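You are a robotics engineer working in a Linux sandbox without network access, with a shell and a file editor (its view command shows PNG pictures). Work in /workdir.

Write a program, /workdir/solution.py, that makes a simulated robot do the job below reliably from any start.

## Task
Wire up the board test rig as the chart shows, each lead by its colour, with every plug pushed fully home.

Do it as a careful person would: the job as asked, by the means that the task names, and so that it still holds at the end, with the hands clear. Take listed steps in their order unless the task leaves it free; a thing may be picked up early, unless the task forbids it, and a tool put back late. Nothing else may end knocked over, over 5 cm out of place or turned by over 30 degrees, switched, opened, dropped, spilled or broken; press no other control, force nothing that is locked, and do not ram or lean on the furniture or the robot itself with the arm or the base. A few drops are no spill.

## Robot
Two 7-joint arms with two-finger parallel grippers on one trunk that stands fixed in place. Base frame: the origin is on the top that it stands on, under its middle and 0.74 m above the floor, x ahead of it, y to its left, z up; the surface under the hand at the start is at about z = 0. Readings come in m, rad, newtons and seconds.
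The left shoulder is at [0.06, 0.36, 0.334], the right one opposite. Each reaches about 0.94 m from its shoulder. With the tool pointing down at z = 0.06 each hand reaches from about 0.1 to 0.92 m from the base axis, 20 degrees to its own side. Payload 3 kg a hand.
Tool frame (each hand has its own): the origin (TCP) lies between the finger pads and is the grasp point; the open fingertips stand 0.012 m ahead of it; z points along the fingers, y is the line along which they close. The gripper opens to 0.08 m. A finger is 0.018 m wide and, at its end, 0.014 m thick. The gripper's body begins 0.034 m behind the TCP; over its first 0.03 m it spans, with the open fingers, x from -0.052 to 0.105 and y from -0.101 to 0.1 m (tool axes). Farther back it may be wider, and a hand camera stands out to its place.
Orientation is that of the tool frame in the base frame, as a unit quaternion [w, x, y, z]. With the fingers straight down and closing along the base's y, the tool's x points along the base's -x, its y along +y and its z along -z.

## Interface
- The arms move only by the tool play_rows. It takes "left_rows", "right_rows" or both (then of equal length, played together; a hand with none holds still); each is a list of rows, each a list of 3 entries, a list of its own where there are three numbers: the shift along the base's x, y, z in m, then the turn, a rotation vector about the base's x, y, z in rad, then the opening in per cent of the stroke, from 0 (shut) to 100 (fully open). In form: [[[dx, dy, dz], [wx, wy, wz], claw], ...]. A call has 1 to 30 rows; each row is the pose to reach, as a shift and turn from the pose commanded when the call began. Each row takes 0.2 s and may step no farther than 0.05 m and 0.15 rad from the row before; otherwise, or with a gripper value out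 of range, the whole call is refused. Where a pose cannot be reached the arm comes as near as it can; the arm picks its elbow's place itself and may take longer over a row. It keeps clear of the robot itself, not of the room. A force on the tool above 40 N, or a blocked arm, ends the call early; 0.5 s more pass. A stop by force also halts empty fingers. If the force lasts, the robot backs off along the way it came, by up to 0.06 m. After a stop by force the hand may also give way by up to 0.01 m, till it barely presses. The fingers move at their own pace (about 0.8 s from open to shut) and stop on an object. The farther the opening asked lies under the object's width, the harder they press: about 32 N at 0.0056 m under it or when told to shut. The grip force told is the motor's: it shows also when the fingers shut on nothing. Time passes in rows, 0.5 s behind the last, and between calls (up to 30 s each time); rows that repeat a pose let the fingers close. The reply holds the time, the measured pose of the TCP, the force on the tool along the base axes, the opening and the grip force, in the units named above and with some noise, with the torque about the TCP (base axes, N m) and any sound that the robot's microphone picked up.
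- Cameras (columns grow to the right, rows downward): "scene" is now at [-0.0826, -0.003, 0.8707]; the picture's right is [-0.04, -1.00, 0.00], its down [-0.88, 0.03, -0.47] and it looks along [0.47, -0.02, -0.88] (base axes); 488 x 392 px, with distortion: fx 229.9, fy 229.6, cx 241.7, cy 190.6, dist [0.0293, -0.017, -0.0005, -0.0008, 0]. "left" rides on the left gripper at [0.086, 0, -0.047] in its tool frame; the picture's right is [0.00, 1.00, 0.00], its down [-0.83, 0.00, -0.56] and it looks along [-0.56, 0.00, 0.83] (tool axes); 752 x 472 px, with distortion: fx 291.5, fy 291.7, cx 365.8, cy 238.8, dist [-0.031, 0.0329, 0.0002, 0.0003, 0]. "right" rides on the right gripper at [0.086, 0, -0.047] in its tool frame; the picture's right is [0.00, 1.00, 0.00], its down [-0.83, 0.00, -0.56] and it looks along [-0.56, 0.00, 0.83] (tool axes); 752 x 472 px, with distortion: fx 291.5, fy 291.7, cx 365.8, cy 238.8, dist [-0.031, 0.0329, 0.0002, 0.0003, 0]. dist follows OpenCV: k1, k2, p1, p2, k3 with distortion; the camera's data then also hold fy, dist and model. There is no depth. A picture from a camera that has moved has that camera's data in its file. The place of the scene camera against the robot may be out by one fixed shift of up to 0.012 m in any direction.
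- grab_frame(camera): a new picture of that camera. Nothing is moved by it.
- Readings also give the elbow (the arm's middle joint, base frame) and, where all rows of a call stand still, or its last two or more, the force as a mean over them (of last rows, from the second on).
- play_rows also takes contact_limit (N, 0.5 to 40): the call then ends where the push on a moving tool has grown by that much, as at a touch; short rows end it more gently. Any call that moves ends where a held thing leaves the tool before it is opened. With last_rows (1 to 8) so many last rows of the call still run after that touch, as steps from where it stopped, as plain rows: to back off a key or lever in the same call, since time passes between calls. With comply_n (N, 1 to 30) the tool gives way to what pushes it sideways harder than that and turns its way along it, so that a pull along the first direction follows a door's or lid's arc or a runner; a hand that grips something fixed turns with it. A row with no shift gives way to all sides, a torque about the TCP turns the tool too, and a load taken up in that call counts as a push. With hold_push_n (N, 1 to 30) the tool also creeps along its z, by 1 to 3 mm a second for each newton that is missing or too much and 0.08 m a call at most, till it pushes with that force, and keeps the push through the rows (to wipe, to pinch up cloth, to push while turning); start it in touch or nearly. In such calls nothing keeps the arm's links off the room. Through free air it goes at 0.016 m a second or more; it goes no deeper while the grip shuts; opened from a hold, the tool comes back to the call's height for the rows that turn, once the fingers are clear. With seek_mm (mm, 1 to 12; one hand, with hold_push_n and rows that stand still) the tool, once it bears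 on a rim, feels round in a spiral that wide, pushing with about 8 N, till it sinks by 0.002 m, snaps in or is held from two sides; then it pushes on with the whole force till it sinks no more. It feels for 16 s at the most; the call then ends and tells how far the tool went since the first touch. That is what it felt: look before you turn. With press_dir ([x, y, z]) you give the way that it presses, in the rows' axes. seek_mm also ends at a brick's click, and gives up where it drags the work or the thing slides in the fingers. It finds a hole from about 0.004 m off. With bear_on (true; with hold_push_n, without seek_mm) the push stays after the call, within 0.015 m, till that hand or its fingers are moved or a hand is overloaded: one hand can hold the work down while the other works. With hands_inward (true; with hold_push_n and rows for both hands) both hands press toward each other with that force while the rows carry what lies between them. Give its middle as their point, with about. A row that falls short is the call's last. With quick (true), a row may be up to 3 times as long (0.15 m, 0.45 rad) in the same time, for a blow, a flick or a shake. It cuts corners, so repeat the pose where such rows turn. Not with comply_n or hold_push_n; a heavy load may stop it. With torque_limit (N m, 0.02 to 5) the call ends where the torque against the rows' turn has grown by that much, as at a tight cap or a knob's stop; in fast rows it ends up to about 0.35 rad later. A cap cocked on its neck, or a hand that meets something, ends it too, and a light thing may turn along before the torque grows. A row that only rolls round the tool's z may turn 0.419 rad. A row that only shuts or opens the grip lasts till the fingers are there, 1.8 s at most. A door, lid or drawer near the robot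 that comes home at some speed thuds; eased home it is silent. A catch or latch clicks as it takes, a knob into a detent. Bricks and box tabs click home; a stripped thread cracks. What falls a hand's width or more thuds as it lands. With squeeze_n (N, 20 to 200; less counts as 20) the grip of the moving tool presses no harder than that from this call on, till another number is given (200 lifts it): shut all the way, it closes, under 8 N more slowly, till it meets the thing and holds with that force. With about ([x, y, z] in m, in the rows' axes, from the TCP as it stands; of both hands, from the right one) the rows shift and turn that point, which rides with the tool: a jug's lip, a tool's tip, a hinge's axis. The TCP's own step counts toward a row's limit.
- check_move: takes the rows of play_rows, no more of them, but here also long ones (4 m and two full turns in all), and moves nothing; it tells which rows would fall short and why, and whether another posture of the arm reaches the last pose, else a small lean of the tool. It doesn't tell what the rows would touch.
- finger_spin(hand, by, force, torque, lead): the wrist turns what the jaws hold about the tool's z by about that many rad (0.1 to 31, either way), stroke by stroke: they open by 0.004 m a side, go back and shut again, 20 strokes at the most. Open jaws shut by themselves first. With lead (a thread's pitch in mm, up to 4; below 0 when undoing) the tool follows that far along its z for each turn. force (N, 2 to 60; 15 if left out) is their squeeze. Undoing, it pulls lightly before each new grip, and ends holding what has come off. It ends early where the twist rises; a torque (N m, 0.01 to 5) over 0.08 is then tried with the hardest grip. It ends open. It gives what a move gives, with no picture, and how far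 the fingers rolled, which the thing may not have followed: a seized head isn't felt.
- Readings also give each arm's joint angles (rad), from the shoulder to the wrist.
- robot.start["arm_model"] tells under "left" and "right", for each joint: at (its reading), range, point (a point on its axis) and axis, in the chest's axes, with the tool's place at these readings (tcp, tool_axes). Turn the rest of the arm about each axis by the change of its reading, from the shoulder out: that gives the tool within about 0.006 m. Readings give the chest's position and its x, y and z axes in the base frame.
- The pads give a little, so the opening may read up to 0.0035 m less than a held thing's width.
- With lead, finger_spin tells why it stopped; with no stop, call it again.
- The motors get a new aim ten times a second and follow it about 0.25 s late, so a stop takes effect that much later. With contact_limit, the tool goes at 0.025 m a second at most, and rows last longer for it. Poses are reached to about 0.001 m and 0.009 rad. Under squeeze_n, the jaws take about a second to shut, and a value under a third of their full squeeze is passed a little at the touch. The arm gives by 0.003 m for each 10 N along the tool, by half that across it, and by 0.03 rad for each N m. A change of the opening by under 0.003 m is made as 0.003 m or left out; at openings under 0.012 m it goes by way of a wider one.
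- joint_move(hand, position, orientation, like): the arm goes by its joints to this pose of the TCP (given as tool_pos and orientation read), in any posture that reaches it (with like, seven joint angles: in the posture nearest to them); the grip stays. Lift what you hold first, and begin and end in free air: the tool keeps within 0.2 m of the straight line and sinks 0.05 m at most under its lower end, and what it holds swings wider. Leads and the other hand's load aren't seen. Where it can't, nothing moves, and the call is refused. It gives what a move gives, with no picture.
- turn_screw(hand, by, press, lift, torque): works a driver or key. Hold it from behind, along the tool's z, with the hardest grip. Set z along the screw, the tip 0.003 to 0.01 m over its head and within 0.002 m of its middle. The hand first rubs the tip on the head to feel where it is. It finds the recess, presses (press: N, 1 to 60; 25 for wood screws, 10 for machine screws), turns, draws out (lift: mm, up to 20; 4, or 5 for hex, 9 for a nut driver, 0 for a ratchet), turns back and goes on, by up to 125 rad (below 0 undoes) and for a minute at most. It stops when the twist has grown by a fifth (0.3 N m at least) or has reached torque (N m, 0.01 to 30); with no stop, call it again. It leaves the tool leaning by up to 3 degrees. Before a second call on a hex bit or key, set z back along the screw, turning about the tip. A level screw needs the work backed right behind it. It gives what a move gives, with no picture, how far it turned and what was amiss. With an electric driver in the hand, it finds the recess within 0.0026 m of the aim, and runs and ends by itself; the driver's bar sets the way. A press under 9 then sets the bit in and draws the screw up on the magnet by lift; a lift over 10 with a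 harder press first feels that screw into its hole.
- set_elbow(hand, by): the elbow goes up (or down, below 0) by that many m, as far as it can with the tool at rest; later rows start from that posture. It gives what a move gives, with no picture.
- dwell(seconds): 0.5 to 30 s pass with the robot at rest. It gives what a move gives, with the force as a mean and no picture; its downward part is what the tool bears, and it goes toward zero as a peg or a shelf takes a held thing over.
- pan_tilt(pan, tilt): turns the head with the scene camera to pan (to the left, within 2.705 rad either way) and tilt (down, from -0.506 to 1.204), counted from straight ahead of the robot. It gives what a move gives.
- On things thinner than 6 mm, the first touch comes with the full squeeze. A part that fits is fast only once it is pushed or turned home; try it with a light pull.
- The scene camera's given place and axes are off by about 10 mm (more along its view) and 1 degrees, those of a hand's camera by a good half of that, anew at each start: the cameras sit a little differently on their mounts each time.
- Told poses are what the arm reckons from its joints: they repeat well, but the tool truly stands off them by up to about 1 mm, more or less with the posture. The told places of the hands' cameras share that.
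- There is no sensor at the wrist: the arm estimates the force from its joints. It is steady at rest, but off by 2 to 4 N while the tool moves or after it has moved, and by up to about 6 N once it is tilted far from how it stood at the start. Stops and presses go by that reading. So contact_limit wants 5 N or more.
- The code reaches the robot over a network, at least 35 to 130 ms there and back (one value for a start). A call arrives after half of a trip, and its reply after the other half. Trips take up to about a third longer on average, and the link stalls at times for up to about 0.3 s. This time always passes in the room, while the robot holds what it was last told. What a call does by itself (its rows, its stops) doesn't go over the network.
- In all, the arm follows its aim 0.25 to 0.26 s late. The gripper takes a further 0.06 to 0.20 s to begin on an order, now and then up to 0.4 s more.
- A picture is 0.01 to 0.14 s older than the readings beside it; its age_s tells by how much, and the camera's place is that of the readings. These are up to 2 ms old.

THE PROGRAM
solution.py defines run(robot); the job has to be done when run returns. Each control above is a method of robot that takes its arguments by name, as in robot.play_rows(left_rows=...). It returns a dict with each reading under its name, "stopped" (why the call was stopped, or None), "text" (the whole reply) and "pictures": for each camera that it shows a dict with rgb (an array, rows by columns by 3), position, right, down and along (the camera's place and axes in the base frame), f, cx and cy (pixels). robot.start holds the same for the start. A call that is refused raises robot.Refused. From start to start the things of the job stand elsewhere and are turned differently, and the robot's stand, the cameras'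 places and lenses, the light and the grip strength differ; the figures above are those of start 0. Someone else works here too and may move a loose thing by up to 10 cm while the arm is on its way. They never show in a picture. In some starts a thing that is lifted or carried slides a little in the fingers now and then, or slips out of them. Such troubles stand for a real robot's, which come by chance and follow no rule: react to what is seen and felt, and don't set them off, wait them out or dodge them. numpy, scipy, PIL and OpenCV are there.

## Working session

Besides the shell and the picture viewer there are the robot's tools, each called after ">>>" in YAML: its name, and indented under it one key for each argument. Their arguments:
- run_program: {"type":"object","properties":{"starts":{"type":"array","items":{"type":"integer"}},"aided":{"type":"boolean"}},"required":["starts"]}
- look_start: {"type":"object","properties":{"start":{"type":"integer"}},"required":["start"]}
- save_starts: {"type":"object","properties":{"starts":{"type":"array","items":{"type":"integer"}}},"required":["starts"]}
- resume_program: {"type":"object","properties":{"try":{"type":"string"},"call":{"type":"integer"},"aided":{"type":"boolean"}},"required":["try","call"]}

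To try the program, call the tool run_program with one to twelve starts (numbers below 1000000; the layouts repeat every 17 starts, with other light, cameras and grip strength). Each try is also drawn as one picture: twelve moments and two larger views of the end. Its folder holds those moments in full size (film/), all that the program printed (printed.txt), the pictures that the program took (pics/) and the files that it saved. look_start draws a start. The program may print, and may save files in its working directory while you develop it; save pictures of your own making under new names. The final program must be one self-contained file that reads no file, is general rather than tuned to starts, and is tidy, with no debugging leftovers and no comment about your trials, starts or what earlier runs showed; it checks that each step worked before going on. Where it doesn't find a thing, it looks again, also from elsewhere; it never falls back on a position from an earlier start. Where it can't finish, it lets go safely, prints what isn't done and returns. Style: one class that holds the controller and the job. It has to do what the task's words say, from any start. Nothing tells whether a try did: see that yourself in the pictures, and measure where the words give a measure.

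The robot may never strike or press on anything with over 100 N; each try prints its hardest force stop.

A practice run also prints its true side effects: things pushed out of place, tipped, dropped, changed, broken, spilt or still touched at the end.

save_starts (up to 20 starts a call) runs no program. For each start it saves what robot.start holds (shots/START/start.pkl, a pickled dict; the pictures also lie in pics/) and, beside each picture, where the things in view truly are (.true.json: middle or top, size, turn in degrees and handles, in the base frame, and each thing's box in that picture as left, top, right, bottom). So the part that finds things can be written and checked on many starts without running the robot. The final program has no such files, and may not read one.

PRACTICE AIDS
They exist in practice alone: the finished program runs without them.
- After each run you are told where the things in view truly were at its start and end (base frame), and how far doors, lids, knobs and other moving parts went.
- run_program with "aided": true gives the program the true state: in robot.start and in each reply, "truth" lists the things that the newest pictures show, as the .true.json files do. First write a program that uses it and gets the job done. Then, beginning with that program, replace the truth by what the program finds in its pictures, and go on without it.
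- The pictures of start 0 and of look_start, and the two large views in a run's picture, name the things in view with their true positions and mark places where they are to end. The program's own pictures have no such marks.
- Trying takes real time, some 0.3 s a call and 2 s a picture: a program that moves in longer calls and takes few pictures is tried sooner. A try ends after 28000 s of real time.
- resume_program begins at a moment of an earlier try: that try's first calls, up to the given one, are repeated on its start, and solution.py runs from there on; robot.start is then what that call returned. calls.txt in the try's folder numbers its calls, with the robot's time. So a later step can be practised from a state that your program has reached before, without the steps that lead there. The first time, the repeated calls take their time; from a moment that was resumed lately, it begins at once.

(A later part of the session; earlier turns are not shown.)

```bash
cd /workdir; cat src/a_head.py src/h_job.py
```

```text
"""Wires up the board test rig: each lead goes, by its colour, to the sockets that the chart shows.

Poses are (position, rotation matrix) pairs in the base frame. The rig's frame has its origin on
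the bench under the RAIL socket, x into the instruments and y to the left. A plug's frame has its
origin where the pin leaves the body, and x along the pin.
"""
import contextlib
import functools
import itertools
from types import SimpleNamespace

import cv2
import numpy as np
from scipy.optimize import least_squares, linear_sum_assignment
from scipy.spatial import cKDTree
from scipy.spatial.transform import Rotation

# The rig: the sockets' places along its front, and each instrument's span and height.
SOCKETS = {
    "supply +": 0.329, "supply EARTH": 0.293, "supply -": 0.257,
    "current meter A": 0.201, "current meter mA": 0.165, "current meter COM": 0.129,
    "jig BAT+": 0.072, "jig BAT-": 0.036, "jig RAIL": 0.0, "jig GND": -0.036, "jig USB": -0.072,
    "voltage meter V": -0.131, "voltage meter COM": -0.167, "flash unit USB": -0.239,
}
SOCKET_HEIGHT = 0.040
INSTRUMENTS = [(0.234, 0.348, 0.110), (0.105, 0.219, 0.100), (-0.094, 0.093, 0.075),
               (-0.190, -0.110, 0.100), (-0.272, -0.205, 0.075)]

# The chart behind the rig: about where its drawing of the instruments is, and how far it leans back.
CHART_MIDDLE, CHART_LEAN = np.array([0.195, 0.0, 0.35]), 0.26

# The plugs by the colour of the lead: their sizes, the widest gap of fingers that hold one fit for use,
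# and the depth at which its pin has surely entered a socket.
BODY_LENGTH, BOOT_LENGTH, EDGE_RADIUS = 0.028, 0.010, 0.0025
BANANA = SimpleNamespace(half_width=0.006, half_height=0.006, pin=0.014, widest=0.0139, entered=0.005)
USB = SimpleNamespace(half_width=0.008, half_height=0.005, pin=0.009, widest=0.0163, entered=0.0025)
PLUGS = {"black": BANANA, "red": BANANA, "green": BANANA, "yellow": BANANA, "white": USB, "blue": BANANA}

# The colour scores at which a pixel begins to have a lead's colour, and has it wholly.
COLOUR_SCALES = {"black": (0.4, 0.8), "red": (0.3, 0.9), "green": (0.12, 0.42), "yellow": (0.35, 0.95),
                 "white": (0.05, 0.35), "blue": (0.18, 0.56)}
SHADE_SCALES = {"black": (0.2, 1.2), "white": (-0.3, 0.4)}

# The robot: the mast of the head, the left hand's waiting place, a hand's corners, where the arms stand,
# and the point between the pads that a hand's camera faces (tool frame).
MAST = np.zeros(3), np.array([-0.2, 0.0, 0.62])
PARK = np.array([0.60, 0.33, 0.78])
HAND_CORNERS = np.array([[0.1, 0.0, -0.06], [0.0, 0.1, -0.06], [0.0, -0.1, -0.06]])
BASES = np.array([[0.06, 0.36], [0.06, -0.36]])
PAD_FRONT = np.array([0.009, 0.0, 0.001])
HANDS = ("left", "right")
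STROKE = 0.08
FINGER_THICKNESS = 0.014
EMPTY_GAP, THICKEST_CABLE = 0.0005, 0.008
GIVE = 0.0003  # how far an arm yields to a force, in m for each N
LIGHT_GRIP, FULL_GRIP = 20, 200

# The job: how far behind its front a plug is held, and the fingers' heights over the bench when
# they carry a plug, pass over the rig, are clear of all leads, draw a plugged lead taut and have a
# whole lead hanging from them.
GRIP_BACK = 0.021
CARRY_HEIGHT = 0.095
CLEAR_HEIGHT = 0.135
FREE_HEIGHT = 0.25
TAUT_HEIGHT = 0.42
HANG_HEIGHT = 0.505
OUT_LIMIT = 0.0035  # a plug that seems to stand farther out of its socket is not home

# Loose leads: the places along the rig where one may be laid, the distance between its plugs there, and
# the hand's way to land it (back from and aside of the far plug's spot, down, turned and leaning).
SLOTS = np.arange(-0.36, 0.431, 0.01)
LEAD_WIDTH = 0.05
LANDING = ((0.02, 0.02, 0.0, 2.7, 0.1), (0.02, 0.02, 0.06, 2.7, 0.2), (0.07, 0.025, 0.15, 2.7, 0.35),
           (0.11, 0.035, 0.25, 2.5, 0.4), (0.09, 0.07, 0.32, 1.3, 0.35))

# ---------------------------------------------------------------- the controller and the job

class RigWirer:
    """One hand works at a time while the other waits aside. A step that fails raises RuntimeError."""

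    def __init__(self, robot):
        self.robot = robot
        self.state = robot.start
        self.hand = None
        self.arms, self.nominal, self.opening, self.mount_error, self.rigs = {}, {}, {}, {}, {}
        for hand in HANDS:
            self.arms[hand] = arm_model(robot.start["arm_model"][hand], np.array(robot.start["chest position"]))
            self.nominal[hand] = compose(invert(self.pose(hand)), told_pose(robot.start["pictures"][hand]))
            self.opening[hand] = robot.start[hand + "_finger_gap"]
            self.mount_error[hand] = np.zeros(6)
        self.wiring = {}
        self.plugged = {}
        self.doubtful = set()
        self.loose = {colour: [] for colour in PLUGS}
        self.linked = set()
        self.moves = dict.fromkeys(PLUGS, 0)
        self.missed = []
        self.held = None
        self.squeeze = FULL_GRIP
        self.heard = {"snap": 0, "pop": 0}

    # ------------------------------------------------------------ readings and motion

    @property
    def arm(self):
        return self.arms[self.hand]

    @property
    def rig(self):
        return self.rigs[self.hand]

    @property
    def gap(self):
        return self.state[self.hand + "_finger_gap"]

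    @property
    def force(self):
        return np.array(self.state.get(self.hand + "_mean force", self.state[self.hand + "_force"]))

    @property
    def angles(self):
        return np.array(self.state[self.hand + "_joint angles"])

    def pose(self, hand=None):
        hand = hand or self.hand
        rotation = Rotation.from_quat(np.roll(self.state[hand + "_orientation"], -1))
        return np.array(self.state[hand + "_tool_pos"]), rotation.as_matrix()

    def call(self, control, **arguments):
        """Calls one of the robot's controls, and listens for plugs that snap in or pop out."""
        reply = control(**arguments)
        for sound in self.heard:
            self.heard[sound] += str(reply.get("heard")).count(sound)
        return reply

    def picture(self, camera):
        return self.call(self.robot.grab_frame, camera=camera)["pictures"][camera]

    def look(self):
        return make_view(self.picture(self.hand), self.nominal[self.hand], self.mount_error[self.hand])

    def play(self, shift=(0, 0, 0), swing=(0, 0, 0), step=0.02, hold=0, **limits):
        """Shifts and turns the tool evenly. With limits, tells whether one of them stopped the motion."""
        count = int(np.clip(np.ceil(max(np.linalg.norm(shift) / step, np.linalg.norm(swing) / 0.1)), 1, 30 - hold))
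        claw = float(np.clip(100 * self.opening[self.hand] / STROKE, 0, 100))
        rows = [[[float(v) * k / count for v in shift], [float(v) * k / count for v in swing], claw]
                for k in [*range(1, count + 1), *[count] * hold]]
        self.state = self.call(self.robot.play_rows, **{self.hand + "_rows": rows}, squeeze_n=self.squeeze, **limits)
        if self.state["stopped"] and not limits:
            raise RuntimeError(self.state["stopped"])
        return bool(self.state["stopped"])

    def move(self, goal, **options):
        """A short straight move. With limits, tells whether one of them stopped it."""
        position, rotation = self.pose()
        stopped = self.play(goal[0] - position, turn_between(rotation, goal[1]), **options)
        if not stopped and np.linalg.norm(self.pose()[0] - goal[0]) > 0.008:
            raise RuntimeError("the arm fell short of its goal")
        return stopped

    def set_fingers(self, opening, squeeze=FULL_GRIP):
        self.opening[self.hand], self.squeeze = opening, squeeze
        self.play(hold=2)

    def travel(self, *goals, tolerance=0.015, onward=()):
        """A long move near the straight lines through some poses, in postures that keep the elbow in and up."""
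        for cramped in [False] if self.held else [abs(self.angles[4]) > 2.7, True]:
            if cramped:
                any(self.joint_move(*way) for way in ways_out(self.arm, self.angles, self.pose()[0])[:30:5])
            path = plan_path(self.arm, self.angles, [self.pose(), *goals], onward, tolerance, bool(self.held))
            if path and all((self.carry if self.held else self.joint_move)(*stop) for stop in path):
                return
        raise RuntimeError("the way is out of the arm's reach")

    def drive(self, control, **arguments):
        self.state = self.call(control, hand=self.hand, **arguments)
        if self.state["stopped"]:
            raise RuntimeError(self.state["stopped"])

    def joint_move(self, goal, like):
        """Takes the arm to a pose in a given posture, and tells whether the robot found a way."""
        with contextlib.suppress(self.robot.Refused):
            self.drive(self.robot.joint_move, position=goal[0].tolist(), like=like.tolist(),
                       orientation=np.roll(Rotation.from_matrix(goal[1]).as_quat(), 1).tolist())
            return True
        return False

    def carry(self, goal, like):
        """A slow move that ends as soon as the held lead pulls. An arm that strays from its posture is set right."""
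        position, rotation = self.pose()
        if self.play(goal[0] - position, turn_between(rotation, goal[1]), step=0.01, contact_limit=10):
            raise RuntimeError("the lead is caught or has left the fingers")
        arrived = np.linalg.norm(self.pose()[0] - goal[0]) < 0.008
        extra = strain(self.arm, self.angles[None])[0] - strain(self.arm, like[None])[0]
        delicate = goal[0][2] > 0.15 or max(like[4], self.angles[4]) > 1.5
        if not arrived or extra > 6 or delicate and np.abs(self.angles - like).max() > 0.3:
            if self.joint_move(goal, like):
                return True
            self.ease()
        return arrived

    def ease(self):
        """Brings a strained arm into an easier posture, above all to keep its elbow off the wall."""
        if strain(self.arm, self.angles[None])[0] > 8:
            self.joint_move(self.pose(), easier_posture(self.arm, self.pose(), self.angles))

    def rise(self, height=CLEAR_HEIGHT):
        """Takes the hand straight up, and frees the open fingers of a cable that holds them back."""
        for opening, reach, limit in ((0.07, 1, 10), (0.006, 1, 10), (0.07, 1, 10), (0.07, 2, 10), (0.006, 2, 10),
                                      (0.07, 2, 22), (0.006, 1, 22)):
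            up = height - self.pose()[0][2]
            if up < 0.01 or not self.play([0, 0, up], step=0.006, contact_limit=limit) or self.held:
                return
            self.shed_cable(opening, reach)
        raise RuntimeError("a cable holds the hand back")

    def shed_cable(self, opening, reach):
        """A cable sticks to a finger or hangs round both: they open wide and give way to its pull, or they shut."""
        position, rotation = self.pose()
        side = rotation[:, 1] * np.sign(self.force @ rotation[:, 1])
        self.play([0, 0, np.clip(0.075 - position[2], -0.02 * reach, 0)])
        if opening > 0.01:
            self.opening[self.hand] = opening
            self.play(0.04 * reach * side * [1, 1, 0], step=0.008, hold=3, contact_limit=10)
        else:
            self.set_fingers(0.0, LIGHT_GRIP)
            self.set_fingers(self.gap + opening)

    def park(self):
        self.rise()
        self.travel((PARK * [1, -inward(self.arm), 1], fingers_down(0, 0.7)), tolerance=0.05)

    def use(self, hand):
        if hand != self.hand:
            self.park()
            self.hand = hand
            self.travel((np.array([0.42, -0.2 * inward(self.arms[hand]), 0.35]), fingers_down()), tolerance=0.05)

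    # ------------------------------------------------------------ finding the rig

    def find_rig(self):
        """Parks the hands, spots the rig and reads its chart with the head, and measures it with each hand."""
        for self.hand in HANDS:
            self.opening[self.hand], (x, _, z) = 0.0, self.pose()[0]
            self.play([min(0.46 - x, 0), 0, max(0.52 - z, 0)], hold=2)
            self.park()
        pan, tilt = self.state["head pan, tilt"]
        for turn_by, lift_by in ((0, 0), (0, 0.15), (0.3, 0.1), (-0.3, 0.1)):
            if turn_by or lift_by:
                self.state = self.call(self.robot.pan_tilt, pan=pan + turn_by, tilt=tilt - lift_by)
            view = make_view(self.picture("scene"))
            guess = spot_rig(view)
            self.wiring = guess and read_chart(view, guess) or self.wiring
            if guess and self.wiring:
                break
        else:
            raise RuntimeError("the rig and its chart were not found")
        for hand in HANDS:
            self.use(hand)
            guess = self.measure_rig(guess)
            for aside in (0.0, -0.2 * inward(self.arms[hand])):
                self.look_down(place(guess, [-0.19, aside, 0]), 0.24)
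                self.note_links()

    def measure_rig(self, guess):
        """Pictures of the sockets from several sides give the rig's pose and how the camera sits."""
        side = 1 if self.hand == "left" else -1
        for extra in (0.0, 0.03, -0.03):
            pictures, rig = [], None
            for back, aside, height, yaw, tilt in ((0.10, 0.10, 0.15, 0.0, 0.5), (0.09, 0.02, 0.10, 0.3, 0.4),
                                                   (0.09, 0.14, 0.10, -0.3, 0.4), (0.07, 0.06, 0.07, 0.0, 0.2)):
                self.travel((place(rig or guess, [-back, side * aside + extra, height]),
                             fingers_down(side * yaw, tilt)), tolerance=0.025)
                pictures.append(self.picture(self.hand))
                rig = rig or match_sockets(make_view(pictures[-1]), guess)
                if rig is None:
                    break
            self.rise()
            result = rig and adjust(pictures, self.nominal[self.hand], rig)
            if result:
                self.rigs[self.hand], self.mount_error[self.hand] = result
                return self.rig
        raise RuntimeError("the sockets were not found")

    # ------------------------------------------------------------ finding the plugs

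    def free_sockets(self, colour):
        return [name for name in self.wiring[colour] if name not in self.plugged]

    def middle(self, colour):
        """The place along the rig midway between a lead's sockets."""
        return np.mean([SOCKETS[name] for name in self.wiring[colour]])

    def note_links(self):
        """Notes the leads that cross, but go to such different parts of the rig that they must not be hooked."""
        self.linked |= {pair for pair in crossings(self.loose) if np.ptp([*map(self.middle, pair)]) > 0.15}

    def look_down(self, point, height=0.15, nearest=-0.09):
        """Maps the bench from above a point and notes the loose plugs that show."""
        if point[1] * inward(self.arm) > 0.2 and len(self.rigs) == 2:
            self.use("left" if point[1] > 0 else "right")
        x, y, _ = within(self.rig, point)
        self.rise()
        self.travel((place(self.rig, [min(x, nearest) + 0.065, y, height]), self.rig[1] @ fingers_down(0, -0.35)))
< truncated lines 305-544 >
...te["stopped"]):
                enough = 0.002 + 0.0015 * bool(up)
            if self.heard["snap"] or self.tip(shape, socket, hold)[0] > enough:
                return rest
            self.play(-0.011 * axis, step=0.004, hold=1)
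        raise RuntimeError("the pin does not enter the socket")

    def level(self, shape, socket, hold, rest):
        """A pin that found its hole only with the hand held higher points downward: the hand leans to level it."""
        higher = self.tip(shape, socket, hold)[2]
        if higher < 0.0017 or self.heard["snap"]:
            return
        self.play((self.force - rest) * GIVE / 2, step=0.004, hold=1, contact_limit=40)
        position, rotation = self.pose()
        for angle in np.arange(min(higher / (shape.pin + 0.003), 0.22), 0.05, -0.04):
            lean = turn(-angle * socket[1][:, 1])
            goal = socket[0] + lean @ (position - socket[0]), lean @ rotation
            if place(goal, HAND_POINTS)[:, 2].min() > 0.008:
                self.move(goal, step=0.002, hold=1, contact_limit=15)
                return

    def push_home(self, shape, socket, hold, rest):
        """Pushes till the plug snaps home, giving way to side forces. One that jams is worked up and down."""
        axis, level = socket[1][:, 0], self.pose()[0][2]
        for lift in (0, 12, -12, 20, -20):
            for _ in range(7):
                load, depth = self.force - rest, self.tip(shape, socket, hold)[0]
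                push = -load @ axis
                if self.heard["snap"]:
                    return
                self.check_hold(shape)
                if push > 32 or depth > shape.pin + 0.004 or (level - self.pose()[0][2]) * np.sign(lift) > 0.006:
                    break
                ahead = np.clip(shape.pin - depth + 0.001, 0.0015, (36 - push) * GIVE)
                self.play(ahead * axis + (load + push * axis - [0, 0, lift]) * GIVE, step=0.0012, hold=2,
                          contact_limit=40)
            self.play((self.force - rest) * GIVE, step=0.004, hold=2, contact_limit=40)
            if depth > shape.pin + 0.004:
                break
        if not self.heard["snap"]:
            raise RuntimeError("the plug does not snap home")

    # ------------------------------------------------------------ choosing the next step

    def spots(self, plug, bench, wanted):
        """The places where a plug may be laid near the rig's y = wanted."""
        ends = [SOCKETS[name] for name in self.wiring[plug.colour] if name in self.plugged]
        ends += [rig_y(self.rig, other) for other in self.other_plugs(plug)]
        return clear_spots(self.rig, bench, plug.colour, wanted, ends[0] if ends else wanted + 0.1)

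    def plan_step(self, hand, plug, bench, spots, name=None, extra=0.0):
        """A hand's step that takes a plug for a socket, or else to lay it on one of some spots, with its cost."""
        scene = self.arms[hand], self.rigs[hand], self.plugged, self.missed, plug
        cost, grasp = plugging_grasp(*scene, name) if name else fetching_grasp(*scene)
        if grasp and not name:
            cost += laying_pose(self.arms[hand], spots, grasp)[0]
        return SimpleNamespace(cost=cost + extra - 2 * plug.clarity + (hand != self.hand), hand=hand, plug=plug,
                               grasp=grasp, name=name, bench=bench, spots=spots, lifting=None)

    def perform(self, steps):
        """Carries out the cheapest of some steps and tells whether it worked."""
        step = min(steps, key=lambda step: step.cost)
        if step.cost == np.inf:
            raise LookupError("a plug lies where no hand can take it")
        self.use(step.hand)
        return self.attempt(self.carry_out, step)

    def plug_one(self, colour):
        """Puts in one plug of a lead. If no grasp is fit for that, a plug is only laid in a better way."""
        for name in self.doubtful.intersection(self.wiring[colour]):
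            return self.reseat(colour, name)
        bench = self.locate(colour)
        plugs = bench.plugs[colour]
        spots = {id(plug): self.spots(plug, bench, rig_y(self.rig, plug)) for plug in plugs}
        steps = [self.plan_step(hand, plug, bench, spots[id(plug)], name, extra)
                 for hand in HANDS for extra, plug, name in pair_up(self.rig, plugs, self.free_sockets(colour))]
        if all(step.cost == np.inf for step in steps):
            steps = [self.plan_step(hand, plug, bench, spots[id(plug)]) for hand in HANDS for plug in plugs]
        self.perform(steps)

    def shift_lead(self, colour, slot):
        """Moves a lead to a slot nearby, plug by plug, the leading one first."""
        way = np.sign(slot - np.mean([rig_y(self.rig, plug) for plug in self.loose[colour]]))
        overview = self.look_down(place(self.rig, [-0.16, slot - 0.05 * way, 0]), 0.24)
        for side in (way, -way):
            def rank(plug):
                return -side * plug.middle[1]

            bench = self.locate(colour, rank)
            plug = min(bench.plugs[colour], key=rank)
            spots = self.spots(plug, overview, slot + side * LEAD_WIDTH / 2)
            in_place = np.linalg.norm((plug.middle - spots[0][1])[:2]) < 0.02
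            if not (in_place or self.perform([self.plan_step(hand, plug, bench, spots) for hand in HANDS])):
                return

    def lift_lead(self, colour, slot):
        """Lifts a lead out from among the others and lays it in a slot, the held plug on the hand's inward side."""
        overview = self.look_down(place(self.rig, [-0.16, slot, 0]), 0.24)
        bench, steps = self.locate(colour), []
        for hand, plug in itertools.product(HANDS, bench.plugs[colour]):
            spots = self.landing_spots(hand, overview, colour, slot)
            step = self.plan_step(hand, plug, bench, spots)
            step.spots = self.spots(plug, bench, rig_y(self.rig, plug))
            if step.grasp and step.grasp.behind < 0.065:
                step.cost += self.plan_lifting(step, plug.cable[:20][-1][0], overview, spots)
            else:
                step.cost = np.inf
            steps.append(step)
        self.perform(steps)

    def landing_spots(self, hand, overview, colour, slot):
        """The places for the far plug of a lead that a hand lands in a slot."""
        aside = inward(self.arms[hand]) * LEAD_WIDTH / 2
        return clear_spots(self.rigs[hand], overview, colour, slot - aside, slot + 4 * aside, (0.0, 2 * aside))

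    def plan_lifting(self, step, bend, overview, spots):
        """Adds to a step the way to lift its lead over its bend and to land it on one of some spots; gives the cost."""
        arm, rig = self.arms[step.hand], self.rigs[step.hand]
        lifting, step.lifting = lifting_path(arm, bend, step.grasp)
        step.grasp.onward = [shifted(step.grasp.tool, [0, 0, 0.08]), step.lifting[0]]
        landing, step.far_spot, step.landing = landing_path(arm, rig, spots, step.grasp)
        far_y = within(rig, step.far_spot)[1]
        step.near_spots = clear_spots(rig, overview, step.plug.colour, far_y + inward(arm) * LEAD_WIDTH, far_y)
        return lifting + landing

    # ------------------------------------------------------------ checking the sockets

    def plug_in(self, colour, name):
        """Looks at a socket from above; gives the plug of this colour that sticks in it, or None."""
        for aside in (0.0, 0.03, -0.03):
            bench = self.look_down(place(self.rig, [0, SOCKETS[name] + aside, 0]), 0.15, nearest=-0.03)
            plug = plug_at_socket(bench, (socket_point(self.rig, name), self.rig[1]), colour)
            if plug and (plug.out < OUT_LIMIT or aside):
                return plug
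        return None

    def take_seated(self, plug, name):
        """Shuts the fingers on a plug that sticks in a socket, and gives the socket's pose."""
        socket = socket_point(self.rig, name), self.rig[1]
        grasp = socket_grasp(self.rig, plug, socket)
        self.travel((np.r_[grasp.tool[0][:2], CLEAR_HEIGHT], grasp.tool[1]), onward=[grasp.tool])
        self.opening[self.hand] = grasp.opening
        self.move(shifted(grasp.tool, [0, 0, 0.03]), hold=2)
        if self.move(grasp.tool, step=0.003, contact_limit=7):
            raise RuntimeError("something lies under the hand")
        self.set_fingers(0.0)
        self.check_hold(plug.shape)
        self.held = SimpleNamespace(hand=self.hand, plug=plug, grasp=grasp,
                                    spots=self.spots(plug, plug.bench, SOCKETS[name]))
        return socket

    def reseat(self, colour, name):
        """Sees to a socket in which a plug may stick only in part: that plug is pushed home or else drawn out."""
        plug = self.plug_in(colour, name)
        if plug is None:
            return self.doubtful.discard(name)
        socket, self.heard["snap"] = self.take_seated(plug, name), 0
        try:
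            self.push_home(plug.shape, socket, compose(invert(self.pose()), plug.pose), self.force)
        except RuntimeError:
            self.pull_out(plug, name)
            raise
        self.leave_socket(plug, name)

    def pull_out(self, plug, name):
        """Draws a held plug out of its socket, in short steps so that the fingers cannot slide onto its cable."""
        start, pops = self.pose()[0], self.heard["pop"]
        self.plugged.pop(name, None)
        self.doubtful.add(name)
        for _ in range(9):
            self.play(-0.004 * self.rig[1][:, 0], step=0.0012, hold=1, contact_limit=40)
            self.check_hold(plug.shape)
            if np.linalg.norm(self.pose()[0] - start) > plug.shape.pin:
                self.heard["pop"] = pops
                return self.doubtful.discard(name)
        raise RuntimeError("the plug does not come out")

    def start_over(self, colour):
        """Retrieves a plug that cannot be had: the lead is unplugged, lifted by that end and laid out anew."""
        name = next(name for name in self.wiring[colour] if name in self.plugged)
        slot = np.clip(self.middle(colour) + self.rig[0][1], -0.2, 0.2) - self.rig[0][1]
        overview = self.look_down(place(self.rig, [-0.16, slot, 0]), 0.24)
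        plug = self.plug_in(colour, name)
        if plug is None:
            del self.plugged[name]
            return
        socket, step = self.take_seated(plug, name), self.held
        self.plan_lifting(step, place(socket, [-0.17, 0, 0]), overview,
                          self.landing_spots(self.hand, overview, colour, slot))
        self.pull_out(plug, name)
        self.draw_back(step.grasp)
        self.rise(CARRY_HEIGHT)
        self.lay_out(step)
        self.lay_down(step)

    def inspect(self):
        """Looks at every plug that was put in, and strikes off those that are missing or stand out.

        For each pop that was heard, the plug that stands out farthest counts among these.
        """
        out = {}
        for name in sorted(self.plugged, key=lambda name: inward(self.arm) * SOCKETS[name]):
            plug = self.plug_in(self.plugged[name], name)
            out[name] = plug.out if plug else np.inf
        faulty = [name for rank, name in enumerate(sorted(out, key=out.get, reverse=True))
                  if out[name] > OUT_LIMIT or rank < self.heard["pop"]]
        self.plugged = {name: colour for name, colour in self.plugged.items() if name not in faulty}
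        self.doubtful.update(faulty)
        self.heard["pop"] = 0
        if faulty:
            raise RuntimeError(f"the plug was not home in {', '.join(faulty)}")

    # ------------------------------------------------------------ the job

    def attempt(self, action, *arguments):
        """Does something and tells whether it worked; if not, says why and frees the hand."""
        try:
            action(*arguments)
            return True
        except (RuntimeError, self.robot.Refused) as trouble:
            print(f"Trouble: {trouble}")
        for _ in range(2):
            with contextlib.suppress(RuntimeError, self.robot.Refused):
                self.let_go()
                break
        return False

    def connect(self, colour):
        attempts, self.missed = 0, []
        while self.free_sockets(colour):
            if attempts == 10:
                raise LookupError("its plug cannot be brought home")
            count = len(self.plugged)
            self.attempt(self.plug_one, colour)
            attempts = 0 if len(self.plugged) > count else attempts + 1

    def choose_action(self, colours):
        """A lead to go on with, and what to do with it. One that is half in or out of sight comes first."""
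        for colour in colours:
            if len(self.free_sockets(colour)) == 1 or self.doubtful.intersection(self.wiring[colour]):
                return colour, self.connect
        if len(colours) > 1:
            self.attempt(self.survey)
        for colour in colours:
            if not self.loose[colour]:
                return colour, self.locate
        colour, slot, lifted = next_action(self.rig, self.wiring, {colour: self.loose[colour] for colour in colours},
                                           self.linked, [colour for colour in colours if self.moves[colour] < 3])
        if slot is None:
            return colour, self.connect
        self.moves[colour], self.missed = self.moves[colour] + 1, []
        return colour, functools.partial(self.lift_lead if lifted else self.shift_lead, slot=slot)

    def wire_up(self):
        """Sorts and connects the leads, till all have had their turn or a plug is heard to pop out."""
        waiting, restarted = set(), set()
        for _ in range(30):
            colours = [colour for colour in self.wiring if self.free_sockets(colour) and colour not in waiting]
            if not colours or self.heard["pop"]:
                return
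            colour, action = self.choose_action(colours)
            try:
                self.attempt(action, colour)
            except LookupError as trouble:
                print(f"Trouble with the {colour} lead: {trouble}")
                self.doubtful.update(self.free_sockets(colour))
                if len(self.free_sockets(colour)) == 1 and colour not in restarted:
                    restarted.add(colour)
                    self.attempt(self.start_over, colour)
                else:
                    waiting.add(colour)

    def run(self):
        if any(self.attempt(self.find_rig) for _ in range(3)):
            for _ in range(5):
                self.wire_up()
                if self.attempt(self.inspect) and not any(map(self.free_sockets, self.wiring)):
                    break
        self.attempt(self.park)
        if not self.wiring:
            print("Not done: no lead is connected, as the chart could not be read.")
        for colour in self.wiring:
            for name in self.free_sockets(colour):
                print(f"Not done: the {colour} lead is not in the socket {name}.")


def run(robot):
    RigWirer(robot).run()
```

```bash
cd /workdir; sed -n 228,480p src/h_job.py
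```

```text
        x, y, _ = within(self.rig, point)
        self.rise()
        self.travel((place(self.rig, [min(x, nearest) + 0.065, y, height]), self.rig[1] @ fingers_down(0, -0.35)))
        bench = bench_map(self.look(), self.rig, self.plugged)
        counts = {colour: len(self.free_sockets(colour)) for colour in self.wiring}
        bench.leads = map_leads(bench, self.rig, self.plugged)
        bench.plugs = {colour: find_plugs(bench, self.rig, colour)[:count] if count else []
                       for colour, count in counts.items()}
        for colour, found in bench.plugs.items():
            for plug in found:
                survey_plug(plug, bench)
            unseen = [old for old in self.loose[colour] if (height > 0.2 or not on_map(bench, old.middle))
                      and all(np.linalg.norm(old.middle - plug.middle) > 0.03 for plug in found)]
            self.loose[colour] = (found + unseen)[:counts[colour]]
        return bench

    def survey(self):
        for y in sorted((-0.19, 0.19), key=lambda y: abs(y - self.pose()[0][1])):
            self.look_down(np.array([self.rig[0][0] - 0.19, y, 0]), 0.24)
        self.note_links()

    def locate(self, colour, rank=lambda plug: 0):
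        """A bench map from above a lead's loose plugs, or above the first in rank if they lie apart.

        The bench is searched if they are not where they were last seen.
        """
        search = [(-0.17, y, 0.24) for y in (0.25, -0.25)] + [(-0.1, y, 0.15) for y in np.arange(-0.3, 0.41, 0.14)]
        search += [(-0.26, y, 0.24) for y in (0.35, 0.12, -0.12, -0.35)]
        asides = itertools.cycle((0.0, 0.0, 0.045, -0.045, 0.09, -0.09))
        for looks in range(24):
            if self.loose[colour]:
                self.loose[colour].sort(key=rank)
                points = [plug.middle for plug in self.loose[colour]]
                point = np.mean(points, 0) if np.ptp(points, axis=0).max() < 0.09 else points[0]
                del self.loose[colour][0]
                bench = self.look_down(point + [0, next(asides), 0])
                if any(np.linalg.norm(plug.middle - point) < 0.06 or looks > 2 for plug in bench.plugs[colour]):
                    return bench
            elif search:
                x, y, height = search.pop(0)
                self.look_down(place(self.rig, [x, y, 0]), height)
        raise LookupError("no loose plug was found")

    # ------------------------------------------------------------ handling a plug

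    def check_hold(self, shape):
        if not 2 * shape.half_width - 0.0028 < self.gap < shape.widest:
            raise RuntimeError("the plug is not between the fingers")

    def take(self, step):
        """Shuts the fingers on a plug, or lightly on its cable. A plug for a socket is taken higher and flattened."""
        plug, grasp = step.plug, step.grasp
        self.missed.append(grasp)
        height = max(grasp.height, plug.shape.half_height - 0.0018) if step.name else grasp.height
        tool = shifted(self.approach(plug, grasp, step.bench), [0, 0, height - grasp.height])
        self.move(tool, step=0.002, hold=2, contact_limit=7)
        short = self.pose()[0] - tool[0]
        if np.linalg.norm(short) > 0.0055 or height + short[2] > plug.shape.half_height + 0.0005:
            raise RuntimeError("something lies under the hand")
        self.set_fingers(0.0, FULL_GRIP if grasp.on_body and not step.name else LIGHT_GRIP)
        if step.name and self.gap > THICKEST_CABLE:
            self.flatten(height + short[2] + 0.002)
        if grasp.on_body:
            self.check_hold(plug.shape)
        elif not EMPTY_GAP < self.gap < (plug.shape.widest if grasp.behind < 0.025 else THICKEST_CABLE):
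            raise RuntimeError("the cable is not between the fingers")
        self.missed.pop()

    def approach(self, plug, grasp, bench):
        """Brings the open fingers right over a grasp; gives its pose after a second look from close by.

        Among hanging cables the fingers come down shut and push them aside, so that none gets between them.
        """
        tool, sweeping = grasp.tool, grasp.hanging > 4
        self.travel((np.r_[tool[0][:2], CLEAR_HEIGHT], tool[1]), onward=[tool, *grasp.onward])
        self.opening[self.hand] = 0.0 if sweeping else grasp.opening
        self.move(shifted(tool, [0, 0, 0.046]), hold=1)
        if grasp.behind < 0.015:
            pose, fits = fit_plug(self.look(), grey_near(bench, plug.middle), plug.colour, plug.pose,
                                  [0.002, 0.003, 0.001, 0.05, 0.03, 0.06], 10.0)
            if fits.sum() > 20 and fits.mean() > 0.4:
                tool = grasp_pose(pose, grasp)
            elif grasp.hanging + grasp.lying == 0 and misses_near(tool, self.missed) < 2:
                raise RuntimeError("the plug is no longer where it was seen")
        above = shifted(tool, [0, 0, 0.0145 - grasp.height])
        if sweeping:
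            start = shifted(above, sweep_start(self.rig, self.plugged, plug, tool))
            self.move(shifted(start, [0, 0, 0.032]), hold=1)
            self.move(start, step=0.005, contact_limit=8)
            self.move(above, step=0.005, contact_limit=8)
            self.set_fingers(grasp.opening)
        else:
            self.move(shifted(above, [0, 0, 0.006]))
        return tool

    def flatten(self, press):
        """Presses a lightly held plug onto the bench, since its cable may have tipped it, and then grips it hard."""
        top = self.pose()[0][2]
        self.play([0, 0, -press], step=0.002, hold=2)
        self.set_fingers(0.0)
        self.play([0, 0, press - top + self.pose()[0][2]], hold=1)

    def draw_back(self, grasp):
        """Brings the held plug far enough from the rig to pass up by its knobs and the plugs that are in."""
        x, y, _ = within(self.rig, self.pose()[0])
        crowded = any(abs(SOCKETS[name] - y) < 0.05 + grasp.behind for name in self.plugged)
        room = x + min((0.08 if crowded else 0.055) + grasp.behind, 0.14)
        if room > 0.002:
            self.play(-room * self.rig[1][:, 0] + [0, 0, 0.002], step=0.005, contact_limit=25)

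    def lift(self, plug, grasp):
        """Draws a plug out from under the cables that cross it or that its pin could scoop up, and lifts it."""
        tip, way = plug.shape.pin + 0.008, 0.0
        for points, rear in ((plug.hanging, -0.02 - 2 * grasp.behind), (plug.lying, -0.002)):
            x, y, _ = within(plug.pose, points).T
            crossing = x[(np.abs(y) < 0.009) & (x > rear) & (x < tip)]
            if len(crossing) > 10:
                way = max(way, min(tip + 0.004 - np.median(crossing), 0.045))
        if way:
            self.play(-way * grasp.ahead + [0, 0, 0.003], step=0.005, contact_limit=8)
        self.draw_back(grasp)
        self.rise(CARRY_HEIGHT)

    def lay_out(self, step):
        """Lifts a whole lead till it hangs free of all others, and lands its far plug on a clear spot."""
        colour = step.plug.colour
        self.travel(*step.lifting, onward=step.landing[:1], tolerance=0.025)
        self.linked = {pair for pair in self.linked if colour not in pair}
        self.travel(*step.landing, onward=[(step.far_spot + [0.02, 0, CARRY_HEIGHT], fingers_down(0, step.grasp.tilt))])
        self.loose[colour], step.spots = [laid_plug(step.far_spot)], step.near_spots

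    def lay_down(self, step):
        """Lays the held plug on a clear place, trailing it so that it lies straight."""
        plug, grasp = step.plug, step.grasp
        _, pose = laying_pose(self.arm, step.spots, grasp)
        trail = np.array([0 if grasp.on_body else min(grasp.behind, 0.04), 0, 0])
        self.travel((np.r_[(pose[0] + trail)[:2], CARRY_HEIGHT], pose[1]), onward=[pose])
        self.move(shifted(pose, trail + [0, 0, 0.04]))
        self.move(pose, step=0.005, contact_limit=7)
        self.loose[plug.colour] = [laid_plug(pose[0] * [1, 1, 0] + [grasp.behind, 0, 0]), *self.other_plugs(plug)]
        self.release()

    def other_plugs(self, plug):
        return [other for other in self.loose[plug.colour] if other is not plug]

    def release(self):
        """Opens the fingers and takes them up.

        A cable may cling to one of them. So they shut once more, and rise till a plugged lead would be taut.
        """
        self.held, cable = None, self.gap < THICKEST_CABLE
        self.set_fingers(max(self.gap + 0.009, 0.015))
        if cable:
            self.rise(CARRY_HEIGHT)
            self.set_fingers(0.0, LIGHT_GRIP)
            self.set_fingers(0.015)
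        self.rise(FREE_HEIGHT)
        if cable and self.plugged:
            self.ease()
            self.rise(TAUT_HEIGHT)

    def let_go(self):
        """After a step that failed: lays down whatever is held and takes the hand up out of the way."""
        if self.held and self.gap > EMPTY_GAP:
            try:
                self.draw_back(self.held.grasp)
                self.rise(CARRY_HEIGHT)
                self.lay_down(self.held)
            except RuntimeError as trouble:
                print(f"The plug is put down on the spot: {trouble}")
        if self.opening[self.hand] == 0 and self.gap > EMPTY_GAP:
            self.play([0, 0, min(0.018 - self.pose()[0][2], 0)], step=0.005, contact_limit=8)
            self.release()
        self.held = None
        if np.linalg.norm(self.force) > 12 and self.pose()[0][2] > 0.07:
            self.shed_cable(0.006, 2)
        self.rise(FREE_HEIGHT)

    def carry_out(self, step):
        """Takes a plug, and plugs it in if the step names a socket; else lays it down in a better place."""
        plug, grasp = step.plug, step.grasp
        self.take(step)
        self.held, hold = step, hold_on(self.pose(), plug, grasp, creep(plug, grasp))
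        self.lift(plug, grasp)
        if step.lifting:
            self.lay_out(step)
        if not step.name:
            return self.lay_down(step)
        self.check_hold(plug.shape)
        socket = self.aim(plug, step.name, hold)
        self.doubtful.add(step.name)
        rest = self.enter(plug.shape, socket, hold)
        self.level(plug.shape, socket, hold, rest)
        self.push_home(plug.shape, socket, hold, rest)
        self.leave_socket(plug, step.name)

    def leave_socket(self, plug, name):
        self.plugged[name], self.held = plug.colour, None
        self.doubtful.discard(name)
        self.loose[plug.colour] = self.other_plugs(plug)
        self.set_fingers(2 * plug.shape.half_width + 0.009)
        self.play(self.rig[1] @ [-0.012, 0, 0.03], step=0.012)
        self.rise(FREE_HEIGHT)

    def aim(self, plug, name, hold):
        """Carries the plug to its socket and looks past it; gives the socket's pose as the camera sees it."""
        socket = socket_point(self.rig, name), self.rig[1]
        side = np.sign(within(socket, self.pose()[0])[1]) or 1.0

        def tool_at(back, aside, up):
            return compose(socket, compose((np.array([-plug.shape.pin - back, aside, up]), np.eye(3)), invert(hold)))

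        self.travel((tool_at(0.03, 0.018 * side, 0.045)[0], self.rig[1] @ fingers_down(0, 0.25)),
                    onward=[tool_at(0.012, 0, 0.028), tool_at(-plug.shape.pin, 0, 0)])
        for aside in (0.018, -0.018, 0.0):
            self.move(tool_at(0.012, aside * side, 0.028), hold=1)
            self.check_hold(plug.shape)
            offset = socket_offset(self.look(), self.rig, name, self.plugged)
            if offset is not None:
                return shifted(socket, offset)
        return socket

    def tip(self, shape, socket, hold):
        """Where the tip of the held plug's pin is in a socket's frame."""
        return within(socket, place(compose(self.pose(), hold), [shape.pin, 0, 0]))

    def enter(self, shape, socket, hold):
        """Feeds the pin into the socket gently; feels for the hole, also higher and lower, if it meets the rim."""
        axis, self.heard["snap"] = socket[1][:, 0], 0
        start = compose(shifted(socket, -(shape.pin + 0.005) * axis), invert(hold))
        self.move(shifted(start, [0, 0, 0.024] - 0.004 * axis))
        for up in (0.0, 0.004, -0.004):
            if self.move(shifted(start, [0, 0, up] - 0.002 * axis), step=0.005, contact_limit=12):
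                raise RuntimeError("the plug bumps into something before the socket")
            self.move(shifted(start, [0, 0, up]), hold=2)
            self.check_hold(shape)
            rest, enough = self.force, shape.entered + 0.001 * bool(up)
            self.play((enough + 0.008) * axis, step=0.0012, hold=2, contact_limit=12)
            if self.tip(shape, socket, hold)[0] > enough:
                return rest
            self.play(-0.003 * axis, hold=1)
            self.play(hold=3, hold_push_n=12, seek_mm=4, press_dir=axis.tolist())
            if "sank" in str(self.state["stopped"]):
                enough = 0.002 + 0.0015 * bool(up)
            if self.heard["snap"] or self.tip(shape, socket, hold)[0] > enough:
                return rest
            self.play(-0.011 * axis, step=0.004, hold=1)
        raise RuntimeError("the pin does not enter the socket")

    def level(self, shape, socket, hold, rest):
        """A pin that found its hole only with the hand held higher points downward: the hand leans to level it."""
        higher = self.tip(shape, socket, hold)[2]
        if higher < 0.0017 or self.heard["snap"]:
```

```bash
cd /workdir; for r in runs/040_*; do echo "== $r"; grep -E '^(PRINT|> start_over|> reseat)' $r/notes.txt | cut -c1-150; tail -1 $r/calls.txt | cut -c1-100; done; ls runs/040_start145 runs/040_start145/film
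```

```text
== runs/040_start119
626 1289.7 s joint_move
== runs/040_start120
601 1192.7 s joint_move
== runs/040_start121
499 928.7 s joint_move
== runs/040_start124
PRINT Trouble: the plug is not between the fingers
598 1172.8 s joint_move
== runs/040_start125
PRINT Trouble: stopped (left hand): the arm was blocked (forearm on something outside); the commanded pose is now the measured one
683 1402.4 s joint_move
== runs/040_start126
730 1487.1 s joint_move
== runs/040_start127
559 1088.2 s joint_move
== runs/040_start128
673 1362.4 s joint_move
== runs/040_start133
664 1286.8 s joint_move
== runs/040_start134
PRINT Trouble: the plug does not snap home
> reseat (white, jig USB)
PRINT Trouble: something lies under the hand
PRINT Trouble: something lies under the hand
PRINT Trouble: something lies under the hand
808 1688.0 s joint_move
== runs/040_start135
641 1275.6 s joint_move
== runs/040_start145
PRINT Trouble: stopped in row 1 (left hand): the force on the tool passed its limit at 40 N (the readings are from after the stop); the commanded pose
PRINT Trouble: stopped in row 1 (left hand): the force on the tool passed its limit at 40 N (the readings are from after the stop); the commanded pose
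608 1238.6 s joint_move
runs/040_start145:
calls.txt
film
film.png
log.pkl
notes.txt
pics
printed.txt
solution.py

runs/040_start145/film:
00_0s.png
01_34s.png
02_84s.png
03_126s.png
04_206s.png
05_291s.png
06_450s.png
07_619s.png
08_765s.png
09_905s.png
10_1114s.png
11_1239s.png
```

```bash
cd /workdir; cat dev/show.sh; grep -n -E 'PRINT' runs/040_start145/notes.txt runs/040_start125/notes.txt runs/040_start134/notes.txt | cut -c1-200
```

```text
show () 
{ 
    awk -v lo=$2 -v hi=$3 '{ if (match($0,/^   #[0-9]+/)) n=substr($0,5,RLENGTH-4)+0; if (n>=lo && n<=hi) print }' runs/$1/notes.txt | sed 's/  */ /g' | cut -c1-${4:-230}
}
runs/040_start145/notes.txt:135:PRINT Trouble: stopped in row 1 (left hand): the force on the tool passed its limit at 40 N (the readings are from after the stop); the commanded pose is now the measur
runs/040_start145/notes.txt:567:PRINT Trouble: stopped in row 1 (left hand): the force on the tool passed its limit at 40 N (the readings are from after the stop); the commanded pose is now the measur
runs/040_start125/notes.txt:106:PRINT Trouble: stopped (left hand): the arm was blocked (forearm on something outside); the commanded pose is now the measured one
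runs/040_start134/notes.txt:172:PRINT Trouble: the plug does not snap home
runs/040_start134/notes.txt:357:PRINT Trouble: something lies under the hand
runs/040_start134/notes.txt:389:PRINT Trouble: something lies under the hand
runs/040_start134/notes.txt:639:PRINT Trouble: something lies under the hand
```

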